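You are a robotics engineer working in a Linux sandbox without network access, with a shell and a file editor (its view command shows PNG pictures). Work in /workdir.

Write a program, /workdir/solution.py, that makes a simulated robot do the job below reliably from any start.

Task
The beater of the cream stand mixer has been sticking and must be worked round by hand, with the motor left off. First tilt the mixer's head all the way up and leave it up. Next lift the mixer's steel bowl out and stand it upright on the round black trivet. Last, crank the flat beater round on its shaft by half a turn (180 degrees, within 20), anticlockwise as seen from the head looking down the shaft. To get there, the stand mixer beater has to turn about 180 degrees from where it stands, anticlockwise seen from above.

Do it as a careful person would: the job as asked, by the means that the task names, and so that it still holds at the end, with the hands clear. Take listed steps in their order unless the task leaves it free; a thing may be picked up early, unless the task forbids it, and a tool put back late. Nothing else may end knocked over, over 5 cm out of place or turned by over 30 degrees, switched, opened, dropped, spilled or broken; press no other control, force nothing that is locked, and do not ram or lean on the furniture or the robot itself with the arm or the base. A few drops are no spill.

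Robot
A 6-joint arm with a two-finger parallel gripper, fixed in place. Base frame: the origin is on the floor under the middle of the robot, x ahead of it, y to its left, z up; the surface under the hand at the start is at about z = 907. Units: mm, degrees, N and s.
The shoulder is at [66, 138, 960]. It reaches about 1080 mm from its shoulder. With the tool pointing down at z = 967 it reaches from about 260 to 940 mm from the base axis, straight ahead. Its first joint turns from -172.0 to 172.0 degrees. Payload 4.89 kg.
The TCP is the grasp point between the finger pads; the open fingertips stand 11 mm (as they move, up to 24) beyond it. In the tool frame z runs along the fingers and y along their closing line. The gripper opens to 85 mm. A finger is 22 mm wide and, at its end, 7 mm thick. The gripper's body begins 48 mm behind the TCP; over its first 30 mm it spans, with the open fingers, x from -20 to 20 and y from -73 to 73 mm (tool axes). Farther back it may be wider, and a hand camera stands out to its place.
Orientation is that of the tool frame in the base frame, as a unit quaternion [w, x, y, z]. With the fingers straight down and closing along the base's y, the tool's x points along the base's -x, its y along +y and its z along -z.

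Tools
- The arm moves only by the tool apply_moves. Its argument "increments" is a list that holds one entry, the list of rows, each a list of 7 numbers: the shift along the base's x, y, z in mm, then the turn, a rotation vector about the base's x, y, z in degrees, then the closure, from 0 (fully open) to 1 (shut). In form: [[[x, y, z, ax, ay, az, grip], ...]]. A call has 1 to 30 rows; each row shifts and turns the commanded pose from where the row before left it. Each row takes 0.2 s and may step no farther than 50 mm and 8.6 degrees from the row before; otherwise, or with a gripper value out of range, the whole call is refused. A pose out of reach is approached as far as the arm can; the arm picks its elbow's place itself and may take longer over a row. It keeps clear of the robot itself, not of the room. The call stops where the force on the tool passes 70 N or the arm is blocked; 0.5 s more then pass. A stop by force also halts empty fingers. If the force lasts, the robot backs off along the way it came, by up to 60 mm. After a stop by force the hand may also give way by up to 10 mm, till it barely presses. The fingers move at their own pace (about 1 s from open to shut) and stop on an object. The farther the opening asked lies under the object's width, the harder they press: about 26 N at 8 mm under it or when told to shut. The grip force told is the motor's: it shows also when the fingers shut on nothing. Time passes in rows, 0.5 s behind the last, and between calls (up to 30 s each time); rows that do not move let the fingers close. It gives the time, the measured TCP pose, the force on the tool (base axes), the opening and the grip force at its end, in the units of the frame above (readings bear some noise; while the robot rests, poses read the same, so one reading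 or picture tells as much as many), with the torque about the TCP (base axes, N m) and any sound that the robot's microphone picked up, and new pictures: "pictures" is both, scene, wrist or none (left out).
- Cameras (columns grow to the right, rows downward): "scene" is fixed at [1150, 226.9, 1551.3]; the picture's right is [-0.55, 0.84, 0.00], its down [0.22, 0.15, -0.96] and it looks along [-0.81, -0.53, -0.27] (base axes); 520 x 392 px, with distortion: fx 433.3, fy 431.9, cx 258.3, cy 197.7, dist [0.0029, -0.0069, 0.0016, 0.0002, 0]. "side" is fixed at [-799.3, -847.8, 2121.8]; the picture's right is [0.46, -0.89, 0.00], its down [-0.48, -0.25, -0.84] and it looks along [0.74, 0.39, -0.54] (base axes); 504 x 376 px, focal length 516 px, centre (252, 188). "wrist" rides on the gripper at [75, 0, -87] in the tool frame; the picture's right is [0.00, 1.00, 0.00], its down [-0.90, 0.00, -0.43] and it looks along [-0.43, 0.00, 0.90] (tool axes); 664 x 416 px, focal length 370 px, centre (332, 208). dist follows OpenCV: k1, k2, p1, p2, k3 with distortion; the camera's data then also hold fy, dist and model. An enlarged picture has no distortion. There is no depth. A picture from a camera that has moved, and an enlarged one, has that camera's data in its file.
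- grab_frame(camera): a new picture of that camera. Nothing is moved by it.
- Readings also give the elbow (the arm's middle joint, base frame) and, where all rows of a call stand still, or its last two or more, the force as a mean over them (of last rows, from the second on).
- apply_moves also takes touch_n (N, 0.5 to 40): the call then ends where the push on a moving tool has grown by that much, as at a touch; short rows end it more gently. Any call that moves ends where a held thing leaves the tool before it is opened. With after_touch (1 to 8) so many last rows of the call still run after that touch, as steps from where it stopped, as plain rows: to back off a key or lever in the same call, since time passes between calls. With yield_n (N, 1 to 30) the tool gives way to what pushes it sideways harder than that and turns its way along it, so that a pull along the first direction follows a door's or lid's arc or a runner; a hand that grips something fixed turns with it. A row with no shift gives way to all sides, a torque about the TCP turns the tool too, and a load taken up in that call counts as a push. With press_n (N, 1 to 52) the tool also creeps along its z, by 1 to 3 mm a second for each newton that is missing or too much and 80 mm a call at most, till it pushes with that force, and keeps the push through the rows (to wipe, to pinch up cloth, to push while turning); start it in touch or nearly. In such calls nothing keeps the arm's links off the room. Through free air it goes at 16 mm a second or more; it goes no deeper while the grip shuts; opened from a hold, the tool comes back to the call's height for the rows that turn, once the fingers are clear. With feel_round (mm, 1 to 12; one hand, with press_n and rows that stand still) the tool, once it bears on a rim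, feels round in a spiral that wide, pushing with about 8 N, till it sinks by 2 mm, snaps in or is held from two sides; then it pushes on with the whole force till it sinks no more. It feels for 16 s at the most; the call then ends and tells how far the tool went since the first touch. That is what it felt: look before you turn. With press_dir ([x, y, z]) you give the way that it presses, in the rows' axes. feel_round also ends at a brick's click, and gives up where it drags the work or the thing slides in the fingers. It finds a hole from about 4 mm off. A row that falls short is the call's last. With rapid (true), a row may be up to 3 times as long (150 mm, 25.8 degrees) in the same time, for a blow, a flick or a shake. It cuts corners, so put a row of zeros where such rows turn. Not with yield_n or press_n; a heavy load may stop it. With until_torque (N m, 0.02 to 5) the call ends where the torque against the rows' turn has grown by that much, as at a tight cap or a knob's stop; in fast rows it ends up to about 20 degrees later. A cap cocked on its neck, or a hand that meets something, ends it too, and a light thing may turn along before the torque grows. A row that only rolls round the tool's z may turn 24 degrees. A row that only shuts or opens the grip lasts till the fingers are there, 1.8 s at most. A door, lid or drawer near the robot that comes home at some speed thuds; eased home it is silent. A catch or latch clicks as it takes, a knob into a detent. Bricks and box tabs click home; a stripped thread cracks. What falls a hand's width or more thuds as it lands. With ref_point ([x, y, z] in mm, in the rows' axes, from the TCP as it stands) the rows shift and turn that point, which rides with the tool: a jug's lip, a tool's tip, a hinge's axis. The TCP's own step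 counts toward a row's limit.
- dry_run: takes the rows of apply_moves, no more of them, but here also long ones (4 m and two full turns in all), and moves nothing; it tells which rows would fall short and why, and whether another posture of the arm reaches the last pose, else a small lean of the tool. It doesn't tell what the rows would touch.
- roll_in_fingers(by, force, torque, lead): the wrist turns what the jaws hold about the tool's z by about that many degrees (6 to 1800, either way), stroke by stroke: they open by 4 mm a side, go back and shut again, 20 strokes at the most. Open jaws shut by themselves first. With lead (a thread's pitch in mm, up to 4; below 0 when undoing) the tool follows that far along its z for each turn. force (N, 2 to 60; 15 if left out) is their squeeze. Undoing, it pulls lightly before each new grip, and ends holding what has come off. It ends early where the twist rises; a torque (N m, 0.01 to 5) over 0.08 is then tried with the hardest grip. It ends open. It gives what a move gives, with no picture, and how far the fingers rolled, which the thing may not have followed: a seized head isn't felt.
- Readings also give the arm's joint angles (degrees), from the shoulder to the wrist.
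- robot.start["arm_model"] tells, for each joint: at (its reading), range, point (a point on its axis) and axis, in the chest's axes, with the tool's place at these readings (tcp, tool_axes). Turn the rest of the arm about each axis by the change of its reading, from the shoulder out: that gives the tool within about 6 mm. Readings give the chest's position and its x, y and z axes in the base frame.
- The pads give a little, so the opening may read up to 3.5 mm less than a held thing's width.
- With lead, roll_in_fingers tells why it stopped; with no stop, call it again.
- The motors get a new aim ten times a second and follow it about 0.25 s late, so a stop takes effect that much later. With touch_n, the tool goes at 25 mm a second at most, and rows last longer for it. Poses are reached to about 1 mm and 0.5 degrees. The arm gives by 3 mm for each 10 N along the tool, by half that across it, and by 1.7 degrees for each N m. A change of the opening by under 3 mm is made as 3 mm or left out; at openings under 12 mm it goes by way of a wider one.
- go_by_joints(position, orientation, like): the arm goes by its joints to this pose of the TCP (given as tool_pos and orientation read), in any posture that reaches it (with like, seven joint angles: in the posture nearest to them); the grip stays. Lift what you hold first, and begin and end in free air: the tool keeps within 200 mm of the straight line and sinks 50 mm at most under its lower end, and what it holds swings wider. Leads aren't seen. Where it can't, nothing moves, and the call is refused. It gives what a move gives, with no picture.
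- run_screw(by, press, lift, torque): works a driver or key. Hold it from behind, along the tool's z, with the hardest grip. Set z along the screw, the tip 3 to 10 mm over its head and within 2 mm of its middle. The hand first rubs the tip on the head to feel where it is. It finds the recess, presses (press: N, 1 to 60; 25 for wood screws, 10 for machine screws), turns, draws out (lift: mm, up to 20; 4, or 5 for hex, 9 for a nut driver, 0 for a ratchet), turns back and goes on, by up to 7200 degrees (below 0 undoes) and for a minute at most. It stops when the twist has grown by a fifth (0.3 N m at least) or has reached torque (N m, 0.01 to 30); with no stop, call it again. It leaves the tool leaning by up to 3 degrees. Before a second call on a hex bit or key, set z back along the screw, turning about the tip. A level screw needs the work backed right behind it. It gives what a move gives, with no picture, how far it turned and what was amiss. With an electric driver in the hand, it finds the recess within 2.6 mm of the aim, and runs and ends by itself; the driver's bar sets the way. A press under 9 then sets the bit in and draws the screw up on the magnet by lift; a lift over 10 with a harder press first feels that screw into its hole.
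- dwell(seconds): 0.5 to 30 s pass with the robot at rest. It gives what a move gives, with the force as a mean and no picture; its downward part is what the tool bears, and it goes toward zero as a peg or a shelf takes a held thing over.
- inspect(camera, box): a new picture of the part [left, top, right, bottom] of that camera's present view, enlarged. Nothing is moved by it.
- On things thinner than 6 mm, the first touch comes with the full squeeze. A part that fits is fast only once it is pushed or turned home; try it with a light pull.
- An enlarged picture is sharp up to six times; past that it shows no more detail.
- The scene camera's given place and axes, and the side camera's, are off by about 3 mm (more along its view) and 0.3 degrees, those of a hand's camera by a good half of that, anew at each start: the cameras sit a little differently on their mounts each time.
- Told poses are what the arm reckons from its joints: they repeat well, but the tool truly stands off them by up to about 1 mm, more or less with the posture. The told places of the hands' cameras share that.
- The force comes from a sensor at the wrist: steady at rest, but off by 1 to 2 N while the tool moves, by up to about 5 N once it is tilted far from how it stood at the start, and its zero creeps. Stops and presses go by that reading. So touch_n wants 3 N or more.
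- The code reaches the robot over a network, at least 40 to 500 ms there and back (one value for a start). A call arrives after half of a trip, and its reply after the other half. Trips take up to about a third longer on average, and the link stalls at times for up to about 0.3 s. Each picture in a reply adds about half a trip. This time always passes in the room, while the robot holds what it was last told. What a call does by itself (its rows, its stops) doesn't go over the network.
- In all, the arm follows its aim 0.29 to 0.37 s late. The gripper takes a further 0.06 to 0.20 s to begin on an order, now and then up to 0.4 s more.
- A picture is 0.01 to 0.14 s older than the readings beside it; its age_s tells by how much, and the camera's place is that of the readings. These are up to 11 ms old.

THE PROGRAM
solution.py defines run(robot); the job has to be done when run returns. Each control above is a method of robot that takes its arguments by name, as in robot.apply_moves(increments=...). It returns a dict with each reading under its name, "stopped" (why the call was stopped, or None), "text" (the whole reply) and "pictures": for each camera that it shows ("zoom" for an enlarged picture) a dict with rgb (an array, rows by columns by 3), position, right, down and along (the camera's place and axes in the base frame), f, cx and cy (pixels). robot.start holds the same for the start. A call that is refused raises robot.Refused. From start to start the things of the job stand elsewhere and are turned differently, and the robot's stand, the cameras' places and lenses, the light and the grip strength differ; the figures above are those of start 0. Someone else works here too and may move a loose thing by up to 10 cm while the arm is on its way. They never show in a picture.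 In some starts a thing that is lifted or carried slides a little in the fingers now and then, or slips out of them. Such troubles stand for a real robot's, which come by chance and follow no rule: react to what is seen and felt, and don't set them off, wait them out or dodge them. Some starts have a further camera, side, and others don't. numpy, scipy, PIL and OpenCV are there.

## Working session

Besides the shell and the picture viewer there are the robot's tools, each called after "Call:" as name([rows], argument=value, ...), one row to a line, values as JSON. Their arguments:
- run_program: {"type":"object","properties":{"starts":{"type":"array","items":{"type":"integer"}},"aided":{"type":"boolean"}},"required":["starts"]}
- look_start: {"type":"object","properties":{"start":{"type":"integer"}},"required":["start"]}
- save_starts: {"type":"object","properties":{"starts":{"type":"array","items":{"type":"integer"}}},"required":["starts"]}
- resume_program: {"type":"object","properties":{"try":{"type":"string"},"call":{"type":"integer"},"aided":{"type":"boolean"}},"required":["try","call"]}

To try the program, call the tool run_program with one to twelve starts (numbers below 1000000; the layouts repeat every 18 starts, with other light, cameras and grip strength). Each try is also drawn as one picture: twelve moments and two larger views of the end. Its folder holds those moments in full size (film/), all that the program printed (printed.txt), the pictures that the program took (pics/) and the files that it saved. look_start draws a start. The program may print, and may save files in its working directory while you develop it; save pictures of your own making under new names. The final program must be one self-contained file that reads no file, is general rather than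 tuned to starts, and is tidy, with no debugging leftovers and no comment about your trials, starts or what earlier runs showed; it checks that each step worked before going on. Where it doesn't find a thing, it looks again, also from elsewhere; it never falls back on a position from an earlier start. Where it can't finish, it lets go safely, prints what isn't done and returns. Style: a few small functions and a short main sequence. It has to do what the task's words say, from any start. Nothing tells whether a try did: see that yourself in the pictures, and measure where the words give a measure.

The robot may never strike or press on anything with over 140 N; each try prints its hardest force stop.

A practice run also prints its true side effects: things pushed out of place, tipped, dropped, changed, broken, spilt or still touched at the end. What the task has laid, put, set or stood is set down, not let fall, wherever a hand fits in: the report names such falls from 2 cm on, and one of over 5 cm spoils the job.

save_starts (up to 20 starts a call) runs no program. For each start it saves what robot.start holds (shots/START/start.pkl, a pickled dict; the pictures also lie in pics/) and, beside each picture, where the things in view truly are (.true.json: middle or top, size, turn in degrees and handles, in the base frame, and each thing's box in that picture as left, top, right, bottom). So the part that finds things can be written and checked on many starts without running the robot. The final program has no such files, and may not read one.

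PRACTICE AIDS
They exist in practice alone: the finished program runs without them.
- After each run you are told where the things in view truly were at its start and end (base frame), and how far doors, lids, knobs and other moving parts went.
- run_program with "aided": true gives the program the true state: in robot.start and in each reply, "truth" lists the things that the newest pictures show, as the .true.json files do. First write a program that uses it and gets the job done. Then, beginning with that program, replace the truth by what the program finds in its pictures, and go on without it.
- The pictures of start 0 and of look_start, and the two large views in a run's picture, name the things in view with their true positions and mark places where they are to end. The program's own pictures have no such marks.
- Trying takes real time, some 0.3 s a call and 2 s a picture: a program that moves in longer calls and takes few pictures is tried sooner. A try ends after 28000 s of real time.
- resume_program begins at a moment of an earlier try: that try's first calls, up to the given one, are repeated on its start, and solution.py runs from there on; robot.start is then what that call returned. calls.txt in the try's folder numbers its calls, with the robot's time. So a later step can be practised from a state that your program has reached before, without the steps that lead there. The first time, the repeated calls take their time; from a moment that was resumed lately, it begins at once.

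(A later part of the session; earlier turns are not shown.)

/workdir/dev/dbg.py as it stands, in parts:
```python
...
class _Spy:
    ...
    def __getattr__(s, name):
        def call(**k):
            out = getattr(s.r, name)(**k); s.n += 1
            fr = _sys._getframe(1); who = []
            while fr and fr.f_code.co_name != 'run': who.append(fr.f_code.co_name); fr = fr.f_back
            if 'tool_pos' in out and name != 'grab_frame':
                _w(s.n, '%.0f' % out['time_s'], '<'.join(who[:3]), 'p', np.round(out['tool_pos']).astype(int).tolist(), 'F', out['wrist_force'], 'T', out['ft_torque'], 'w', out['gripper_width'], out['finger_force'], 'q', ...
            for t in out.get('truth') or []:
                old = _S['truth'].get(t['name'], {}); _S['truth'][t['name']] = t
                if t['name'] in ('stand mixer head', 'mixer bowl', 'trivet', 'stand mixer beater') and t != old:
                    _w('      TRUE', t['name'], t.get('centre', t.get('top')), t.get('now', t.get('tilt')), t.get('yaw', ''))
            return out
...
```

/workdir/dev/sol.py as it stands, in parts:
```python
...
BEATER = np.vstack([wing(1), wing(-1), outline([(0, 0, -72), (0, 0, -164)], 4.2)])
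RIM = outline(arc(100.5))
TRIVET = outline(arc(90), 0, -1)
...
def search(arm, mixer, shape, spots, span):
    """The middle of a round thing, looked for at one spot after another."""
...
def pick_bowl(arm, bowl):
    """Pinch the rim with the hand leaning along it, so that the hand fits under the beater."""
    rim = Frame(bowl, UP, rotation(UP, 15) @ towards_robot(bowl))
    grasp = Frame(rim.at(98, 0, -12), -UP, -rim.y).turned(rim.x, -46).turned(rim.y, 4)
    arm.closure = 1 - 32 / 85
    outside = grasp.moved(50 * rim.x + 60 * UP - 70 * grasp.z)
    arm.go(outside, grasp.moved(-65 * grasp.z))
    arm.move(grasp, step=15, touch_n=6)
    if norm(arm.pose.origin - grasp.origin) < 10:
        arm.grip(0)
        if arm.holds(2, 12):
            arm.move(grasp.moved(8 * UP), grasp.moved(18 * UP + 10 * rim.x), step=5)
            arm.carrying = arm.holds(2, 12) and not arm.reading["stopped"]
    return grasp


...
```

```bash
cd /workdir; cut -c1-235 runs/014_start2/log.txt
```

```text
      TRUE stand mixer head [735.0, -418.0, 1193.0] -0.0 
      TRUE mixer bowl [667.0, -371.0, 1023.0] 0 -138.0
      TRUE trivet [365.0, -430.0, 926.0] None 76.0
      TRUE stand mixer beater [680.0, -358.0, 1035.0] 0.0 
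2 3 move<look_down<find_mixer p [517, -300, 1441] F [0.1, 0.4, -0.6] T [-0.01, -0.04, 0.0] w 85.3 0.0 q [-51, 3, 0, 50, 76, 82, -16]  
   FIT f01_HEAD score 0.78  at [ 680.9 -358.  1140.9] off [-18.  -42.7   2.9] yaw -14.1 head 132.5
4 6 move<look_down<find_mixer p [574, -242, 1429] F [-0.3, -0.6, -0.7] T [0.1, -0.1, 0.05] w 85.3 0.0 q [-36, 4, 0, 54, 85, 96, 10]  
   FIT f02_HEAD score 0.88  at [ 680.  -357.8 1141.3] off [0.7 0.5 0.4] yaw -0.2 head 132.3
6 11 move<go<swing_head p [533, -197, 1333] F [0.8, -0.5, -1.4] T [0.01, -0.12, -0.01] w 85.3 0.0 q [-31, -19, 0, 108, 148, 105, -82]  
   FIT f03_HANDLE score 0.81  at [ 680.6 -357.4 1138.6] off [-0.1 -0.8 -2.7] yaw -0.0 head 132.3
8 14 move<go<swing_head p [592, -261, 1197] F [0.8, -0.1, -3.2] T [-0.21, -0.35, -0.02] w 42.9 0.1 q [-33, 11, 0, 125, 226, 104, -90]  
      TRUE trivet [365.0, -430.0, 917.0] 0 76.0
9 16 move<swing_head<raise_head p [611, -282, 1197] F [1.3, -0.3, -2.1] T [-0.1, -0.26, -0.05] w 42.9 0.0 q [-34, 14, 0, 121, 225, 103, -90]  
      TRUE trivet [365.0, -430.0, 926.0] None 76.0
      TRUE trivet [365.0, -430.0, 917.0] 0 76.0
10 18 grip<swing_head<raise_head p [611, -282, 1198] F [1.0, -0.7, -5.8] T [-0.04, -0.16, -0.04] w 10.8 42.9 q [-34, 13, 0, 121, 224, 103, -90]  
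      TRUE stand mixer head [735.0, -418.0, 1194.0] 0.3 
      TRUE trivet [365.0, -430.0, 926.0] None 76.0
      TRUE stand mixer beater [680.0, -358.0, 1036.0] -0.0 
      TRUE trivet [365.0, -430.0, 917.0] 0 76.0
11 21 grip<swing_head<raise_head p [611, -282, 1197] F [1.5, -0.6, -2.7] T [-0.15, -0.32, -0.05] w 17.3 0.1 q [-34, 14, 0, 121, 225, 103, -90]  
      TRUE stand mixer head [735.0, -418.0, 1194.0] 0.1 
      TRUE trivet [365.0, -430.0, 926.0] None 76.0
      TRUE stand mixer beater [680.0, -358.0, 1035.0] -0.0 
      TRUE trivet [365.0, -430.0, 917.0] 0 76.0
12 25 move<swing_head<raise_head p [699, -379, 1398] F [-1.2, 1.4, -6.2] T [0.01, -0.1, 0.05] w 17.6 2.6 q [-39, 17, 0, 53, 114, 96, -84]  
      TRUE stand mixer head [784.0, -472.0, 1265.0] 44.5 
      TRUE trivet [365.0, -430.0, 926.0] None 76.0
      TRUE stand mixer beater [671.0, -348.0, 1209.0] 0.0 
13 28 move<swing_head<raise_head p [716, -397, 1415] F [-1.9, 2.0, -2.5] T [0.06, -0.05, 0.02] w 17.6 1.5 q [-40, 28, 0, 31, 97, 95, -84] stopped in row 8: the force on the tool changed by as much as was aske 
      TRUE stand mixer head [792.0, -481.0, 1269.0] 50.0 
      TRUE stand mixer beater [676.0, -353.0, 1229.0] 0.0 
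14 29 grip<swing_head<raise_head p [716, -398, 1414] F [0.3, -0.2, -1.0] T [0.05, -0.07, 0.02] w 47.5 0.1 q [-40, 28, 0, 30, 96, 95, -84]  
15 31 move<back_off<swing_head p [685, -363, 1473] F [0.7, -0.5, -1.5] T [0.04, -0.04, 0.0] w 47.5 0.0 q [-39, 28, 0, 18, 84, 95, -83]  
16 32 move<go<raise_head p [645, -319, 1433] F [-0.1, -0.6, -1.2] T [0.07, -0.12, 0.09] w 47.5 0.1 q [-38, 10, 0, 53, 103, 96, -82]  
   FIT f04_BEATER score 0.86  at [ 728.3 -411.  1297.2] off [ 0.1  0.1 -1.8] yaw -0.3 head 131.8
18 36 move<go<move_bowl p [534, -286, 1442] F [0.4, 0.1, -0.7] T [0.02, 0.03, -0.02] w 47.5 0.0 q [-45, 9, 0, 41, 69, 91, 3]  
19 39 move<look_down<look_over p [330, -384, 1338] F [-0.2, 0.0, -0.2] T [0.04, -0.03, -0.01] w 85.3 0.0 q [-72, -3, 0, 65, 68, 88, -18]  
      TRUE trivet [365.0, -430.0, 917.0] 0 76.0
      TRUE trivet [365.0, -430.0, 926.0] None 76.0
      TRUE trivet [365.0, -430.0, 917.0] 0 76.0
   FIT f05_TRIVET score 0.91  at [ 365.5 -430.6  927.3] off [58.  -8.5  0. ] yaw -0.0 head 132.3
21 42 move<look_down<look_over p [589, -305, 1350] F [0.3, 0.2, -0.7] T [-0.01, -0.01, 0.0] w 85.3 0.1 q [-44, 13, 0, 48, 74, 87, -13]  
      TRUE trivet [365.0, -430.0, 926.0] None 76.0
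   FIT f06_RIM score 0.88  at [ 686.5 -361.5 1088.7] off [-7.  -2.3 11.4] yaw -0.0 head 132.3
23 47 move<go<pick_bowl p [577, -380, 1121] F [1.0, 1.3, 0.0] T [-0.14, 0.17, 0.06] w 32.1 0.0 q [-61, 32, 0, 54, 52, 58, 33]  
      TRUE trivet [365.0, -430.0, 917.0] 0 76.0
24 50 move<pick_bowl<move_bowl p [592, -336, 1077] F [1.6, 0.7, 0.3] T [-0.11, 0.22, 0.14] w 32.1 0.1 q [-58, 28, 0, 67, 62, 56, 35]  
      TRUE trivet [365.0, -430.0, 926.0] None 76.0
      TRUE trivet [365.0, -430.0, 917.0] 0 76.0
25 52 grip<pick_bowl<move_bowl p [592, -336, 1076] F [1.4, 0.6, 0.3] T [-0.24, 0.58, 0.07] w 8.4 42.6 q [-58, 29, 0, 66, 62, 56, 36]  
      TRUE mixer bowl [667.0, -379.0, 1024.0] 2 -145.0
      TRUE trivet [365.0, -430.0, 926.0] None 76.0
      TRUE trivet [365.0, -430.0, 917.0] 0 76.0
26 54 move<pick_bowl<move_bowl p [582, -334, 1094] F [1.6, 1.1, -6.2] T [0.11, 0.71, 0.14] w 8.4 42.1 q [-58, 27, 0, 66, 59, 56, 34]  
      TRUE mixer bowl [658.0, -376.0, 1042.0] 3 -144.0
      TRUE trivet [365.0, -430.0, 926.0] None 76.0
      TRUE trivet [365.0, -430.0, 917.0] 0 76.0
27 58 move<carry_bowl<move_bowl p [289, -367, 1090] F [1.9, 1.3, -5.9] T [0.31, 0.64, 0.08] w 8.4 42.7 q [-93, 3, 0, 97, 61, 62, 25]  
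      TRUE mixer bowl [341.0, -437.0, 1038.0] 3 -169.0
      TRUE trivet [365.0, -430.0, 926.0] None 76.0
      TRUE trivet [365.0, -430.0, 917.0] 0 76.0
28 61 move<release_bowl<move_bowl p [290, -368, 1053] F [1.4, 1.5, -5.6] T [0.25, 0.53, 0.0] w 8.1 42.6 q [-93, 4, 0, 101, 67, 62, 25] stopped in row 10: the force on the tool changed by as much as was ask 
      TRUE mixer bowl [342.0, -438.0, 1002.0] 4 -169.0
      TRUE trivet [365.0, -430.0, 926.0] None 76.0
      TRUE trivet [365.0, -430.0, 917.0] 0 76.0
29 62 grip<release_bowl<move_bowl p [290, -368, 1053] F [2.2, 1.6, 1.4] T [-0.2, 0.23, 0.02] w 32.4 0.2 q [-93, 4, 0, 101, 67, 62, 25]  
      TRUE mixer bowl [346.0, -435.0, 1001.0] 1 -163.0
      TRUE trivet [365.0, -430.0, 926.0] None 76.0
      TRUE trivet [365.0, -430.0, 917.0] 0 76.0
30 64 move<release_bowl<move_bowl p [239, -365, 1158] F [1.9, 1.2, -0.3] T [-0.05, 0.21, 0.07] w 32.4 0.1 q [-99, 1, 0, 88, 49, 66, 20]  
      TRUE mixer bowl [347.0, -435.0, 1001.0] 0 -163.0
      TRUE trivet [365.0, -430.0, 926.0] None 76.0
      TRUE trivet [365.0, -430.0, 917.0] 0 76.0
31 68 move<look_down<look_over p [304, -344, 1349] F [-0.3, 0.0, -0.6] T [0.04, -0.05, 0.02] w 85.3 0.1 q [-76, -14, 0, 75, 74, 85, -21]  
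      TRUE trivet [365.0, -430.0, 926.0] None 76.0
      TRUE trivet [365.0, -430.0, 917.0] 0 76.0
      TRUE trivet [365.0, -430.0, 926.0] None 76.0
      TRUE trivet [365.0, -430.0, 917.0] 0 76.0
   FIT f07_RIM score 0.97  at [ 368.8 -435.5 1065.9] off [ -7.1   0.9 -11.4] yaw -0.0 head 132.3
      TRUE trivet [365.0, -430.0, 926.0] None 76.0
      TRUE trivet [365.0, -430.0, 917.0] 0 76.0
   FIT f08_TRIVET_FRONT score 0.77  at [ 365.2 -430.2  927.3] off [ 6.4 -0.1  0. ] yaw 0.0 head 125.3
34 71 move<go<flip_wrist p [428, -228, 1322] F [-0.4, -0.1, -0.2] T [0.02, -0.07, 0.01] w 85.3 0.1 q [-50, -5, 0, 68, 63, 90, -2]  
      TRUE trivet [365.0, -430.0, 926.0] None 76.0
35 76 flip_wrist<crank_beater p [576, -243, 1272] F [1.3, -0.4, -1.8] T [-0.06, -0.21, -0.05] w 85.3 0.1 q [-32, -8, 0, 99, 2, -106, 0]  
      TRUE trivet [365.0, -430.0, 917.0] 0 76.0
36 77 move<go<flip_wrist p [576, -243, 1271] F [1.5, -0.4, -1.9] T [-0.07, -0.21, -0.07] w 85.3 0.0 q [-32, -8, 0, 100, 2, -106, 0]  
      TRUE trivet [365.0, -430.0, 926.0] None 76.0
      TRUE trivet [365.0, -430.0, 917.0] 0 76.0
37 81 move<go<sight_beater p [605, -276, 1143] F [1.8, 0.4, -2.4] T [-0.1, -0.36, -0.17] w 85.3 0.1 q [-35, 4, 0, 121, 54, -102, 86]  
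      TRUE trivet [365.0, -430.0, 926.0] None 76.0
      TRUE trivet [365.0, -430.0, 917.0] 0 76.0
      TRUE trivet [365.0, -430.0, 926.0] None 76.0
      TRUE trivet [365.0, -430.0, 917.0] 0 76.0
   FIT f09_BEATER score 0.41  at [ 728.7 -410.6 1294.6] off [-2.  -0.5 -3.5] yaw 0.2 head 132.6
39 86 move<go<sight_beater p [605, -277, 1145] F [1.9, 0.1, -2.6] T [-0.13, -0.36, -0.12] w 85.3 0.1 q [-35, 3, 0, 121, 53, -102, -4]  
      TRUE trivet [365.0, -430.0, 926.0] None 76.0
      TRUE trivet [365.0, -430.0, 917.0] 0 76.0
      TRUE trivet [365.0, -430.0, 926.0] None 76.0
      TRUE trivet [365.0, -430.0, 917.0] 0 76.0
   FIT f10_BEATER score 0.53  at [ 728.9 -412.2 1294.9] off [-2.5  0.5 -2.3] yaw -0.2 head 132.1
41 90 move<go<sight_beater p [606, -277, 1143] F [1.8, -0.2, -2.8] T [-0.16, -0.39, -0.11] w 85.3 0.0 q [-34, 4, 0, 121, 52, -103, -94]  
      TRUE trivet [365.0, -430.0, 926.0] None 76.0
      TRUE trivet [365.0, -430.0, 917.0] 0 76.0
      TRUE trivet [365.0, -430.0, 926.0] None 76.0
      TRUE trivet [365.0, -430.0, 917.0] 0 76.0
   FIT f11_BEATER score 0.46  at [ 729.3 -413.9 1297.2] off [-1.8  1.3  0.3] yaw -0.5 head 131.5
43 94 move<go<stroke p [606, -276, 1141] F [1.7, 0.0, -2.4] T [-0.1, -0.36, -0.12] w 85.3 0.1 q [-35, 4, 0, 121, 53, -102, -94]  
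      TRUE trivet [365.0, -430.0, 926.0] None 76.0
      TRUE trivet [365.0, -430.0, 917.0] 0 76.0
44 98 move<stroke<crank_beater p [647, -322, 1193] F [1.6, -0.4, -3.1] T [-0.18, -0.42, -0.03] w 85.3 0.0 q [-37, 14, 0, 114, 76, -99, -96]  
      TRUE trivet [365.0, -430.0, 926.0] None 76.0
      TRUE trivet [365.0, -430.0, 917.0] 0 76.0
45 101 grip<stroke<crank_beater p [646, -322, 1193] F [3.4, -1.0, -3.1] T [-0.94, -1.26, -0.18] w 8.4 42.5 q [-37, 16, 0, 115, 80, -99, -97]  
      TRUE trivet [365.0, -430.0, 926.0] None 76.0
      TRUE trivet [365.0, -430.0, 917.0] 0 76.0
46 105 move<stroke<crank_beater p [647, -322, 1193] F [4.4, 0.6, -2.7] T [0.06, -0.95, -0.67] w 8.4 42.5 q [-38, 14, 0, 115, 77, -97, -1]  
      TRUE trivet [365.0, -430.0, 926.0] None 76.0
      TRUE stand mixer beater [676.0, -353.0, 1229.0] 95.3 
      TRUE trivet [365.0, -430.0, 917.0] 0 76.0
47 107 grip<stroke<crank_beater p [647, -322, 1193] F [2.1, -0.1, -2.7] T [-0.11, -0.44, -0.1] w 85.3 0.1 q [-38, 14, 0, 115, 76, -96, -1]  
      TRUE trivet [365.0, -430.0, 926.0] None 76.0
      TRUE stand mixer beater [676.0, -353.0, 1229.0] 95.2 
      TRUE trivet [365.0, -430.0, 917.0] 0 76.0
48 109 move<go<stroke p [604, -276, 1141] F [1.3, -0.3, -2.6] T [-0.11, -0.34, -0.05] w 85.3 0.0 q [-35, 4, 0, 121, 53, -102, 1]  
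      TRUE trivet [365.0, -430.0, 926.0] None 76.0
      TRUE trivet [365.0, -430.0, 917.0] 0 76.0
49 112 move<go<sight_beater p [606, -276, 1144] F [1.7, -0.6, -2.7] T [-0.16, -0.36, -0.06] w 85.3 0.1 q [-34, 3, 0, 121, 52, -102, 86]  
      TRUE trivet [365.0, -430.0, 926.0] None 76.0
      TRUE trivet [365.0, -430.0, 917.0] 0 76.0
      TRUE trivet [365.0, -430.0, 926.0] None 76.0
      TRUE trivet [365.0, -430.0, 917.0] 0 76.0
   FIT f12_BEATER score 0.50  at [ 729.5 -411.2 1295.7] off [-1.7 -0.6 -2.1] yaw -85.1 head 45.4
51 117 move<go<sight_beater p [606, -276, 1144] F [1.8, -0.3, -2.6] T [-0.14, -0.37, -0.09] w 85.3 0.0 q [-34, 4, 0, 121, 53, -103, -4]  
      TRUE trivet [365.0, -430.0, 926.0] None 76.0
      TRUE trivet [365.0, -430.0, 917.0] 0 76.0
      TRUE trivet [365.0, -430.0, 926.0] None 76.0
      TRUE trivet [365.0, -430.0, 917.0] 0 76.0
   FIT f13_BEATER score 0.36  at [ 731.2 -414.6 1294. ] off [-5.4  0.4 -0.4] yaw -84.7 head 45.7
53 121 move<go<sight_beater p [605, -276, 1144] F [1.8, -0.2, -2.5] T [-0.13, -0.36, -0.11] w 85.3 0.2 q [-35, 3, 0, 121, 53, -102, -94]  
      TRUE trivet [365.0, -430.0, 926.0] None 76.0
      TRUE trivet [365.0, -430.0, 917.0] 0 76.0
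      TRUE trivet [365.0, -430.0, 926.0] None 76.0
      TRUE trivet [365.0, -430.0, 917.0] 0 76.0
   FIT f14_BEATER score 0.52  at [ 728.2 -412.8 1296.4] off [-1.4  1.4 -1.4] yaw -84.8 head 45.6
55 126 move<go<stroke p [605, -276, 1141] F [1.8, 0.0, -2.6] T [-0.13, -0.38, -0.13] w 85.3 0.0 q [-35, 4, 0, 121, 52, -102, 1]  
      TRUE trivet [365.0, -430.0, 926.0] None 76.0
      TRUE trivet [365.0, -430.0, 917.0] 0 76.0
56 130 move<stroke<crank_beater p [646, -321, 1192] F [1.8, 0.0, -3.6] T [-0.18, -0.48, -0.09] w 85.3 0.0 q [-37, 14, 0, 114, 76, -98, -1]  
      TRUE trivet [365.0, -430.0, 926.0] None 76.0
      TRUE trivet [365.0, -430.0, 917.0] 0 76.0
57 132 grip<stroke<crank_beater p [646, -321, 1192] F [2.3, 0.6, -2.7] T [-0.15, -0.34, 0.0] w 8.4 42.5 q [-37, 14, 0, 115, 76, -98, -1]  
      TRUE trivet [365.0, -430.0, 926.0] None 76.0
      TRUE stand mixer beater [676.0, -353.0, 1229.0] 95.5 
      TRUE trivet [365.0, -430.0, 917.0] 0 76.0
58 136 move<stroke<crank_beater p [646, -321, 1193] F [0.5, -0.8, -3.9] T [-1.28, -1.03, 0.34] w 8.9 42.3 q [-38, 15, 0, 115, 79, -97, 84]  
      TRUE trivet [365.0, -430.0, 926.0] None 76.0
      TRUE stand mixer beater [676.0, -353.0, 1229.0] 180.0 
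      TRUE trivet [365.0, -430.0, 917.0] 0 76.0
59 138 grip<stroke<crank_beater p [647, -321, 1193] F [2.0, -0.6, -2.8] T [-0.15, -0.43, -0.06] w 85.3 0.1 q [-37, 14, 0, 114, 76, -98, 83]  
      TRUE trivet [365.0, -430.0, 926.0] None 76.0
      TRUE stand mixer beater [676.0, -353.0, 1229.0] 179.8 
      TRUE trivet [365.0, -430.0, 917.0] 0 76.0
60 140 move<go<stroke p [604, -276, 1142] F [1.9, -0.2, -2.5] T [-0.1, -0.38, -0.12] w 85.3 0.0 q [-35, 4, 0, 121, 53, -102, 86]  
      TRUE trivet [365.0, -430.0, 926.0] None 76.0
      TRUE trivet [365.0, -430.0, 917.0] 0 76.0
61 141 move<go<sight_beater p [606, -276, 1145] F [1.6, -0.2, -2.9] T [-0.15, -0.39, -0.09] w 85.3 0.0 q [-34, 4, 0, 120, 53, -103, 86]  
      TRUE trivet [365.0, -430.0, 926.0] None 76.0
      TRUE trivet [365.0, -430.0, 917.0] 0 76.0
      TRUE trivet [365.0, -430.0, 926.0] None 76.0
      TRUE trivet [365.0, -430.0, 917.0] 0 76.0
   FIT f15_BEATER score 0.42  at [ 729.2 -410.9 1295.4] off [-1.7 -0.6 -2.6] yaw -0.1 head 132.1
63 145 move<go<sight_beater p [606, -276, 1143] F [1.3, -0.2, -2.5] T [-0.13, -0.35, -0.05] w 85.3 0.1 q [-34, 4, 0, 121, 53, -103, -4]  
      TRUE trivet [365.0, -430.0, 926.0] None 76.0
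      TRUE trivet [365.0, -430.0, 917.0] 0 76.0
      TRUE trivet [365.0, -430.0, 926.0] None 76.0
      TRUE trivet [365.0, -430.0, 917.0] 0 76.0
   FIT f16_BEATER score 0.54  at [ 729.  -412.3 1294.7] off [-2.8  0.5 -2.4] yaw -0.5 head 131.6
65 149 move<go<sight_beater p [606, -276, 1144] F [2.4, -0.2, -2.7] T [-0.15, -0.39, -0.16] w 85.3 0.1 q [-34, 3, 0, 120, 52, -102, -94]  
      TRUE trivet [365.0, -430.0, 926.0] None 76.0
      TRUE trivet [365.0, -430.0, 917.0] 0 76.0
      TRUE trivet [365.0, -430.0, 926.0] None 76.0
      TRUE trivet [365.0, -430.0, 917.0] 0 76.0
   FIT f17_BEATER score 0.46  at [ 729.4 -413.8 1297.3] off [-1.7  1.2  0.4] yaw -0.8 head 131.1
67 155 move<go<crank_beater p [576, -243, 1272] F [1.3, -0.2, -2.4] T [-0.12, -0.29, -0.07] w 85.3 0.0 q [-32, -8, 0, 99, 1, -105, 0]  
      TRUE trivet [365.0, -430.0, 926.0] None 76.0
```

View /workdir/runs/014_start2/film.png

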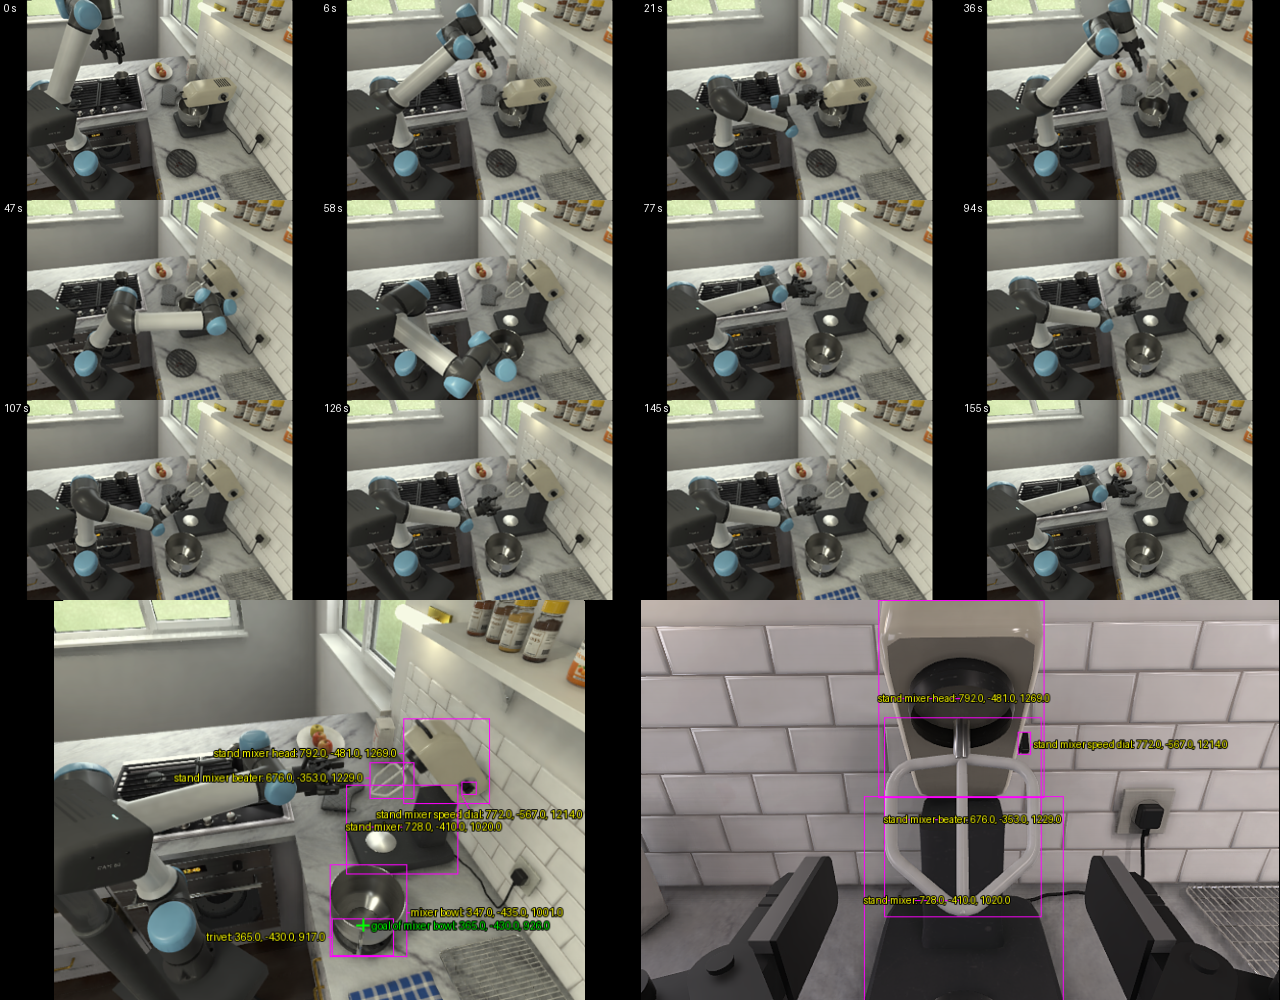

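```bash
cd /workdir/dev; sed -i 's/RIM = outline(arc(100.5))/RIM = outline(arc(97.7))/; s/rim.at(98, 0, -12)/rim.at(98, 0, -16)/' sol.py; python3 - <<'E'
s=open('dbg.py').read()
s=s.replace("and t != old:","and (t != old if t['name'] != 'trivet' else t.get('centre', t.get('top'))[:2] != old.get('centre', old.get('top', [0]))[:2]):")
open('dbg.py','w').write(s)
E
cat sol.py dbg.py > ../solution.py
cat > summ.py <<'E'
import sys,re,glob
for d in sorted(glob.glob('/workdir/runs/'+sys.argv[1]+'_start*'),key=lambda d:int(d.split('start')[1])):
    L=open(d+'/log.txt').read().split('\n')
    fits=' '.join(re.search(r'_([A-Z_]+) score (\S+)',l).group(1)[:2].lower()+re.search(r'score (\S+)',l).group(1)[1:]+('!' if 'REJECT' in l else '') if 'score 0' in l or 'score -' in l else re.search(r'_([A-Z_]+) score',l).group(1)[:2].lower()+'1' for l in L if 'FIT' in l)
    g=[re.search(r' w (\S+ \S+)',l).group(1) for l in L if 'grip<pick' in l or 'move<carry' in l]
    st=[l.split()[2].split('<')[1] for l in L if 'stopped' in l]
    el=min(int(re.search(r'q \[(.*?)\]',l).group(1).split(',')[3]) for l in L if ' q [' in l)
    print(d.split('start')[1],fits,'|',g,'elbow',el,st,[l[-60:] for l in L if 'sound' in l or 'short' in l])
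E
```

```text
(no output)
```

Call:
run_program(starts=[1000,1001,1002,1003,1004,1005,1006,1007,1008,1009,1010,1011])

```text
start 1000: the program ran to its end; ended at 82 s after 43 calls; force stops 0; side effects: none; picture: runs/015_start1000/film.png
truly, at the start (base frame, mm): stand mixer head middle [762.0, -291.0, 1196.0], turned to -0.0 degrees (shut 0.0, open 50.0); mixer bowl middle [691.0, -249.0, 1026.0], turned -133.0 degrees; trivet top [521.0, -424.0, 929.0], turned -127.0 degrees; stand mixer beater middle [703.0, -235.0, 1038.0], turned to 0.0 degrees (shut 0.0, open 180.0)
truly, at the end (base frame, mm): stand mixer head middle [824.0, -349.0, 1272.0], turned to 50.0 degrees (shut 0.0, open 50.0); mixer bowl middle [523.0, -403.0, 1004.0], turned -132.0 degrees; trivet top [521.0, -424.0, 929.0], turned -127.0 degrees; stand mixer beater middle [698.0, -230.0, 1232.0], turned to 0.0 degrees (shut 0.0, open 180.0)
truly, parts that move: stand mixer head turns from 0 (shut) to 50 (open) degrees: -0 at the start, -0 to 50 on the way, 50 at the end; stand mixer beater turns from 0 (shut) to 180 (open) degrees: 0 at the start, 0 to 0 on the way, 0 at the end; stand mixer speed dial turns from 0 (shut) to 120 (open) degrees: 0 at the start, 0 to 0 on the way, 0 at the end; wall unit top drawer slides from 0 (shut) to 420 (open) mm: 0 at the start, 0 to 0 on the way, 0 at the end
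Not done: stand the bowl on the trivet, crank the beater (the trivet was not found).

start 1001: the program ran to its end; ended at 140 s after 68 calls; force stops 0; side effects: none; picture: runs/015_start1001/film.png
truly, at the start (base frame, mm): stand mixer head middle [752.0, -366.0, 1203.0], turned to -0.0 degrees (shut 0.0, open 50.0); mixer bowl middle [681.0, -324.0, 1033.0], turned -134.0 degrees; trivet top [361.0, -373.0, 936.0], turned 69.0 degrees; stand mixer beater middle [693.0, -310.0, 1045.0], turned to 0.0 degrees (shut 0.0, open 180.0); front right hob knob middle [496.0, 252.0, 932.0], turned to 0.0 degrees (shut 0.0, open 180.0); back right hob knob middle [431.0, 314.0, 932.0], turned to 0.0 degrees (shut 0.0, open 180.0); back left hob knob middle [366.0, 377.0, 932.0], turned to 0.0 degrees (shut 0.0, open 180.0); hob grate middle [691.0, 391.0, 939.0], turned -44.0 degrees; oven temperature dial middle [385.0, 131.0, 825.0], turned to 0.0 degrees (shut 0.0, open 260.0)
truly, at the end (base frame, mm): stand mixer head middle [813.0, -425.0, 1279.0], turned to 50.0 degrees (shut 0.0, open 50.0); mixer bowl middle [347.0, -380.0, 1011.0], turned -158.0 degrees; trivet top [361.0, -373.0, 936.0], turned 69.0 degrees; stand mixer beater middle [688.0, -305.0, 1239.0], turned to 179.0 degrees (shut 0.0, open 180.0); stand mixer speed dial middle [798.0, -512.0, 1224.0], turned to 0.0 degrees (shut 0.0, open 120.0); stand mixer middle [744.0, -359.0, 1030.0], turned -134.0 degrees; trivet middle [361.0, -373.0, 927.0], turned 69.0 degrees
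truly, parts that move: stand mixer head turns from 0 (shut) to 50 (open) degrees: -0 at the start, -0 to 50 on the way, 50 at the end; stand mixer beater turns from 0 (shut) to 180 (open) degrees: 0 at the start, -0.3 to 179 on the way, 179 at the end; front right hob knob turns from 0 (shut) to 180 (open) degrees: 0 at the start, 0 to 0 on the way, 0 at the end; back right hob knob turns from 0 (shut) to 180 (open) degrees: 0 at the start, 0 to 0 on the way, 0 at the end; back left hob knob turns from 0 (shut) to 180 (open) degrees: 0 at the start, 0 to 0 on the way, 0 at the end; oven temperature dial turns from 0 (shut) to 260 (open) degrees: 0 at the start, 0 to 0 on the way, 0 at the end; stand mixer speed dial turns from 0 (shut) to 120 (open) degrees: 0 at the start, 0 to 0 on the way, 0 at the end
Done: the head is up, the bowl is on the trivet and the beater has made half a turn.

start 1002: the program ran to its end; ended at 60 s after 34 calls; force stops 0; side effects: none; picture: runs/015_start1002/film.png
truly, at the start (base frame, mm): stand mixer head middle [675.0, -408.0, 1202.0], turned to -0.0 degrees (shut 0.0, open 50.0); mixer bowl middle [609.0, -358.0, 1032.0], turned -140.0 degrees; trivet top [309.0, -371.0, 934.0], turned -132.0 degrees; stand mixer beater middle [623.0, -346.0, 1044.0], turned to 0.0 degrees (shut 0.0, open 180.0)
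truly, at the end (base frame, mm): stand mixer head middle [731.0, -473.0, 1278.0], turned to 50.0 degrees (shut 0.0, open 50.0); mixer bowl middle [297.0, -378.0, 1009.0], turned -159.0 degrees; trivet top [309.0, -371.0, 934.0], turned -132.0 degrees; stand mixer beater middle [618.0, -341.0, 1238.0], turned to 0.0 degrees (shut 0.0, open 180.0); trivet middle [309.0, -371.0, 925.0], turned -132.0 degrees
truly, parts that move: stand mixer head turns from 0 (shut) to 50 (open) degrees: -0 at the start, -0 to 50 on the way, 50 at the end; stand mixer beater turns from 0 (shut) to 180 (open) degrees: 0 at the start, 0 to 0 on the way, 0 at the end; stand mixer speed dial turns from 0 (shut) to 120 (open) degrees: 0 at the start, 0 to 0 on the way, 0 at the end; wall unit top drawer slides from 0 (shut) to 420 (open) mm: 0 at the start, 0 to 0 on the way, 0 at the end
Not done: crank the beater (the arm fell short of a pose: out of reach).

start 1003: the program ran to its end; ended at 161 s after 67 calls; force stops 0; side effects: none; picture: runs/015_start1003/film.png
truly, at the start (base frame, mm): stand mixer head middle [737.0, -293.0, 1189.0], turned to -0.0 degrees (shut 0.0, open 50.0); mixer bowl middle [666.0, -251.0, 1019.0], turned -134.0 degrees; trivet top [367.0, -322.0, 921.0], turned 156.0 degrees; stand mixer beater middle [678.0, -238.0, 1030.0], turned to 0.0 degrees (shut 0.0, open 180.0)
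truly, at the end (base frame, mm): stand mixer head middle [799.0, -352.0, 1265.0], turned to 50.0 degrees (shut 0.0, open 50.0); mixer bowl middle [353.0, -328.0, 996.0], turned -161.0 degrees; trivet top [367.0, -322.0, 921.0], turned 156.0 degrees; stand mixer beater middle [673.0, -233.0, 1225.0], turned to 179.7 degrees (shut 0.0, open 180.0); stand mixer speed dial middle [785.0, -439.0, 1210.0], turned to 0.0 degrees (shut 0.0, open 120.0); stand mixer middle [729.0, -286.0, 1015.0], turned -134.0 degrees; trivet middle [367.0, -322.0, 912.0], turned 156.0 degrees
truly, parts that move: stand mixer head turns from 0 (shut) to 50 (open) degrees: -0 at the start, -0 to 50 on the way, 50 at the end; stand mixer beater turns from 0 (shut) to 180 (open) degrees: 0 at the start, 0 to 179.7 on the way, 179.7 at the end; stand mixer speed dial turns from 0 (shut) to 120 (open) degrees: 0 at the start, 0 to 0 on the way, 0 at the end; wall unit top drawer slides from 0 (shut) to 420 (open) mm: 0 at the start, 0 to 0 on the way, 0 at the end
Done: the head is up, the bowl is on the trivet and the beater has made half a turn.

start 1004: the program ran to its end; ended at 144 s after 67 calls; force stops 0; side effects: none; picture: runs/015_start1004/film.png
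truly, at the start (base frame, mm): stand mixer head middle [672.0, -401.0, 1203.0], turned to -0.0 degrees (shut 0.0, open 50.0); mixer bowl middle [604.0, -353.0, 1033.0], turned -139.0 degrees; trivet top [381.0, -475.0, 936.0], turned -44.0 degrees; stand mixer beater middle [618.0, -341.0, 1045.0], turned to 0.0 degrees (shut 0.0, open 180.0)
truly, at the end (base frame, mm): stand mixer head middle [728.0, -466.0, 1279.0], turned to 50.0 degrees (shut 0.0, open 50.0); mixer bowl middle [366.0, -480.0, 1011.0], turned -162.0 degrees; trivet top [381.0, -475.0, 936.0], turned -44.0 degrees; stand mixer beater middle [614.0, -335.0, 1239.0], turned to 179.8 degrees (shut 0.0, open 180.0); stand mixer speed dial middle [705.0, -551.0, 1224.0], turned to 0.0 degrees (shut 0.0, open 120.0); stand mixer middle [664.0, -393.0, 1030.0], turned -139.0 degrees; trivet middle [381.0, -475.0, 927.0], turned -44.0 degrees
truly, parts that move: stand mixer head turns from 0 (shut) to 50 (open) degrees: -0 at the start, -0 to 50 on the way, 50 at the end; stand mixer beater turns from 0 (shut) to 180 (open) degrees: 0 at the start, 0 to 179.8 on the way, 179.8 at the end; stand mixer speed dial turns from 0 (shut) to 120 (open) degrees: 0 at the start, 0 to 0 on the way, 0 at the end
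Done: the head is up, the bowl is on the trivet and the beater has made half a turn.

start 1005: the program ran to its end; ended at 140 s after 69 calls; force stops 0; side effects: none; picture: runs/015_start1005/film.png
truly, at the start (base frame, mm): stand mixer head middle [755.0, -353.0, 1192.0], turned to -0.0 degrees (shut 0.0, open 50.0); mixer bowl middle [686.0, -307.0, 1022.0], turned -137.0 degrees; trivet top [354.0, -395.0, 924.0], turned -131.0 degrees; stand mixer beater middle [699.0, -294.0, 1033.0], turned to 0.0 degrees (shut 0.0, open 180.0)
truly, at the end (base frame, mm): stand mixer head middle [813.0, -415.0, 1268.0], turned to 50.0 degrees (shut 0.0, open 50.0); mixer bowl middle [350.0, -396.0, 999.0], turned -158.0 degrees; trivet top [354.0, -395.0, 924.0], turned -131.0 degrees; stand mixer beater middle [695.0, -289.0, 1228.0], turned to 179.6 degrees (shut 0.0, open 180.0); stand mixer speed dial middle [794.0, -502.0, 1212.0], turned to 0.0 degrees (shut 0.0, open 120.0); stand mixer middle [747.0, -345.0, 1018.0], turned -137.0 degrees
truly, parts that move: stand mixer head turns from 0 (shut) to 50 (open) degrees: -0 at the start, -0 to 50 on the way, 50 at the end; stand mixer beater turns from 0 (shut) to 180 (open) degrees: 0 at the start, -0.1 to 179.6 on the way, 179.6 at the end; stand mixer speed dial turns from 0 (shut) to 120 (open) degrees: 0 at the start, 0 to 0 on the way, 0 at the end; wall unit top drawer slides from 0 (shut) to 420 (open) mm: 0 at the start, 0 to 0 on the way, 0 at the end
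Done: the head is up, the bowl is on the trivet and the beater has made half a turn.

start 1006: the program ran to its end; ended at 148 s after 67 calls; force stops 0; side effects: none; picture: runs/015_start1006/film.png
truly, at the start (base frame, mm): stand mixer head middle [759.0, -384.0, 1199.0], turned to -0.0 degrees (shut 0.0, open 50.0); mixer bowl middle [689.0, -340.0, 1029.0], turned -135.0 degrees; trivet top [530.0, -509.0, 931.0], turned 127.0 degrees; stand mixer beater middle [702.0, -327.0, 1040.0], turned to 0.0 degrees (shut 0.0, open 180.0)
truly, at the end (base frame, mm): stand mixer head middle [820.0, -444.0, 1275.0], turned to 49.8 degrees (shut 0.0, open 50.0); mixer bowl middle [516.0, -510.0, 1006.0], turned -155.0 degrees; trivet top [530.0, -509.0, 931.0], turned 127.0 degrees; stand mixer beater middle [697.0, -322.0, 1234.0], turned to 181.0 degrees (shut 0.0, open 180.0); stand mixer speed dial middle [803.0, -531.0, 1220.0], turned to 0.0 degrees (shut 0.0, open 120.0); stand mixer middle [751.0, -376.0, 1025.0], turned -135.0 degrees
truly, parts that move: stand mixer head turns from 0 (shut) to 50 (open) degrees: -0 at the start, -0 to 50 on the way, 49.8 at the end; stand mixer beater turns from 0 (shut) to 180 (open) degrees: 0 at the start, 0 to 181 on the way, 181 at the end; stand mixer speed dial turns from 0 (shut) to 120 (open) degrees: 0 at the start, 0 to 0 on the way, 0 at the end; wall unit top drawer slides from 0 (shut) to 420 (open) mm: 0 at the start, 0 to 0 on the way, 0 at the end
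Done: the head is up, the bowl is on the trivet and the beater has made half a turn.

start 1007: the program ran to its end; ended at 136 s after 67 calls; force stops 0; side effects: none; picture: runs/015_start1007/film.png
truly, at the start (base frame, mm): stand mixer head middle [756.0, -321.0, 1197.0], turned to -0.0 degrees (shut 0.0, open 50.0); mixer bowl middle [684.0, -280.0, 1027.0], turned -132.0 degrees; trivet top [390.0, -392.0, 929.0], turned 36.0 degrees; stand mixer beater middle [696.0, -267.0, 1038.0], turned to 0.0 degrees (shut 0.0, open 180.0)
truly, at the end (base frame, mm): stand mixer head middle [820.0, -378.0, 1273.0], turned to 50.0 degrees (shut 0.0, open 50.0); mixer bowl middle [373.0, -395.0, 1004.0], turned -157.0 degrees; trivet top [390.0, -392.0, 929.0], turned 36.0 degrees; stand mixer beater middle [691.0, -262.0, 1233.0], turned to 179.3 degrees (shut 0.0, open 180.0); stand mixer speed dial middle [808.0, -465.0, 1218.0], turned to 0.0 degrees (shut 0.0, open 120.0); stand mixer middle [748.0, -314.0, 1023.0], turned -132.0 degrees
truly, parts that move: stand mixer head turns from 0 (shut) to 50 (open) degrees: -0 at the start, -0 to 50 on the way, 50 at the end; stand mixer beater turns from 0 (shut) to 180 (open) degrees: 0 at the start, 0 to 179.3 on the way, 179.3 at the end; stand mixer speed dial turns from 0 (shut) to 120 (open) degrees: 0 at the start, 0 to 0 on the way, 0 at the end; wall unit top drawer slides from 0 (shut) to 420 (open) mm: 0 at the start, 0 to 0 on the way, 0 at the end
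Done: the head is up, the bowl is on the trivet and the beater has made half a turn.

start 1008: the program ran to its end; ended at 61 s after 34 calls; force stops 0; side effects: none; picture: runs/015_start1008/film.png
truly, at the start (base frame, mm): stand mixer head middle [673.0, -419.0, 1191.0], turned to -0.0 degrees (shut 0.0, open 50.0); mixer bowl middle [609.0, -367.0, 1021.0], turned -142.0 degrees; trivet top [311.0, -395.0, 924.0], turned -140.0 degrees; stand mixer beater middle [623.0, -355.0, 1033.0], turned to 0.0 degrees (shut 0.0, open 180.0)
truly, at the end (base frame, mm): stand mixer head middle [726.0, -486.0, 1267.0], turned to 50.0 degrees (shut 0.0, open 50.0); mixer bowl middle [292.0, -397.0, 999.0], turned -171.0 degrees; trivet top [311.0, -395.0, 924.0], turned -140.0 degrees; stand mixer beater middle [619.0, -350.0, 1227.0], turned to 0.0 degrees (shut 0.0, open 180.0); trivet middle [311.0, -395.0, 915.0], turned -140.0 degrees; tea towel middle [62.0, -630.0, 908.0], its own corners [[-138.0, -654.0, 907.0], [-134.0, -656.0, 908.0], [-130.0, -651.0, 910.0], [-126.0, -648.0, 912.0]], 26% lying open
truly, parts that move: stand mixer head turns from 0 (shut) to 50 (open) degrees: -0 at the start, -0 to 50 on the way, 50 at the end; stand mixer beater turns from 0 (shut) to 180 (open) degrees: 0 at the start, 0 to 0 on the way, 0 at the end; stand mixer speed dial turns from 0 (shut) to 120 (open) degrees: 0 at the start, 0 to 0 on the way, 0 at the end; wall unit top drawer slides from 0 (shut) to 420 (open) mm: 0 at the start, 0 to 0 on the way, 0 at the end
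Not done: crank the beater (the arm fell short of a pose: out of reach).

start 1009: the program ran to its end; ended at 153 s after 67 calls; force stops 0; side effects: none; picture: runs/015_start1009/film.png
truly, at the start (base frame, mm): stand mixer head middle [752.0, -261.0, 1196.0], turned to -0.0 degrees (shut 0.0, open 50.0); mixer bowl middle [678.0, -224.0, 1026.0], turned -130.0 degrees; trivet top [368.0, -314.0, 929.0], turned 83.0 degrees; stand mixer beater middle [690.0, -210.0, 1038.0], turned to 0.0 degrees (shut 0.0, open 180.0)
truly, at the end (base frame, mm): stand mixer head middle [818.0, -316.0, 1272.0], turned to 49.9 degrees (shut 0.0, open 50.0); mixer bowl middle [352.0, -318.0, 1004.0], turned -159.0 degrees; trivet top [368.0, -314.0, 929.0], turned 83.0 degrees; stand mixer beater middle [685.0, -205.0, 1232.0], turned to 179.9 degrees (shut 0.0, open 180.0); stand mixer speed dial middle [809.0, -404.0, 1217.0], turned to 0.0 degrees (shut 0.0, open 120.0); stand mixer middle [744.0, -255.0, 1023.0], turned -130.0 degrees
truly, parts that move: stand mixer head turns from 0 (shut) to 50 (open) degrees: -0 at the start, -0 to 50 on the way, 49.9 at the end; stand mixer beater turns from 0 (shut) to 180 (open) degrees: 0 at the start, -0.1 to 179.9 on the way, 179.9 at the end; stand mixer speed dial turns from 0 (shut) to 120 (open) degrees: 0 at the start, 0 to 0 on the way, 0 at the end; wall unit top drawer slides from 0 (shut) to 420 (open) mm: 0 at the start, 0 to 0 on the way, 0 at the end
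Done: the head is up, the bowl is on the trivet and the beater has made half a turn.

start 1010: the program ran to its end; ended at 158 s after 68 calls; force stops 0; side effects: none; picture: runs/015_start1010/film.png
truly, at the start (base frame, mm): stand mixer head middle [735.0, -418.0, 1193.0], turned to -0.0 degrees (shut 0.0, open 50.0); mixer bowl middle [667.0, -370.0, 1023.0], turned -138.0 degrees; trivet top [365.0, -430.0, 926.0], turned 76.0 degrees; stand mixer beater middle [681.0, -358.0, 1035.0], turned to 0.0 degrees (shut 0.0, open 180.0); front right hob knob middle [521.0, 216.0, 922.0], turned to 0.0 degrees (shut 0.0, open 180.0); back right hob knob middle [460.0, 282.0, 922.0], turned to 0.0 degrees (shut 0.0, open 180.0); back left hob knob middle [400.0, 349.0, 922.0], turned to 0.0 degrees (shut 0.0, open 180.0); hob grate middle [725.0, 342.0, 928.0], turned -48.0 degrees; oven temperature dial middle [402.0, 102.0, 815.0], turned to 0.0 degrees (shut 0.0, open 260.0)
truly, at the end (base frame, mm): stand mixer head middle [793.0, -481.0, 1269.0], turned to 50.0 degrees (shut 0.0, open 50.0); mixer bowl middle [348.0, -434.0, 1001.0], turned -165.0 degrees; trivet top [365.0, -430.0, 926.0], turned 76.0 degrees; stand mixer beater middle [676.0, -353.0, 1229.0], turned to 179.8 degrees (shut 0.0, open 180.0); stand mixer speed dial middle [772.0, -567.0, 1214.0], turned to 0.0 degrees (shut 0.0, open 120.0); stand mixer middle [728.0, -410.0, 1020.0], turned -138.0 degrees; trivet middle [365.0, -430.0, 917.0], turned 76.0 degrees
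truly, parts that move: stand mixer head turns from 0 (shut) to 50 (open) degrees: -0 at the start, -0 to 50 on the way, 50 at the end; stand mixer beater turns from 0 (shut) to 180 (open) degrees: 0 at the start, 0 to 180.2 on the way, 179.8 at the end; front right hob knob turns from 0 (shut) to 180 (open) degrees: 0 at the start, 0 to 0 on the way, 0 at the end; back right hob knob turns from 0 (shut) to 180 (open) degrees: 0 at the start, 0 to 0 on the way, 0 at the end; back left hob knob turns from 0 (shut) to 180 (open) degrees: 0 at the start, 0 to 0 on the way, 0 at the end; oven temperature dial turns from 0 (shut) to 260 (open) degrees: 0 at the start, 0 to 0 on the way, 0 at the end; stand mixer speed dial turns from 0 (shut) to 120 (open) degrees: 0 at the start, 0 to 0 on the way, 0 at the end; wall unit top drawer slides from 0 (shut) to 420 (open) mm: 0 at the start, 0 to 0 on the way, 0 at the end
Done: the head is up, the bowl is on the trivet and the beater has made half a turn.

start 1011: the program ran to its end; ended at 146 s after 67 calls; force stops 0; side effects: none; picture: runs/015_start1011/film.png
truly, at the start (base frame, mm): stand mixer head middle [748.0, -309.0, 1202.0], turned to -0.0 degrees (shut 0.0, open 50.0); mixer bowl middle [675.0, -268.0, 1032.0], turned -132.0 degrees; trivet top [326.0, -354.0, 934.0], turned 162.0 degrees; stand mixer beater middle [688.0, -255.0, 1043.0], turned to 0.0 degrees (shut 0.0, open 180.0)
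truly, at the end (base frame, mm): stand mixer head middle [811.0, -366.0, 1278.0], turned to 50.0 degrees (shut 0.0, open 50.0); mixer bowl middle [308.0, -360.0, 1009.0], turned -163.0 degrees; trivet top [326.0, -354.0, 934.0], turned 162.0 degrees; stand mixer beater middle [682.0, -250.0, 1238.0], turned to 179.5 degrees (shut 0.0, open 180.0); stand mixer speed dial middle [799.0, -454.0, 1222.0], turned to 0.0 degrees (shut 0.0, open 120.0); stand mixer middle [740.0, -302.0, 1028.0], turned -132.0 degrees
truly, parts that move: stand mixer head turns from 0 (shut) to 50 (open) degrees: -0 at the start, -0 to 50 on the way, 50 at the end; stand mixer beater turns from 0 (shut) to 180 (open) degrees: 0 at the start, 0 to 179.6 on the way, 179.5 at the end; stand mixer speed dial turns from 0 (shut) to 120 (open) degrees: 0 at the start, 0 to 0 on the way, 0 at the end; wall unit top drawer slides from 0 (shut) to 420 (open) mm: 0 at the start, 0 to 0 on the way, 0 at the end
Done: the head is up, the bowl is on the trivet and the beater has made half a turn.
```

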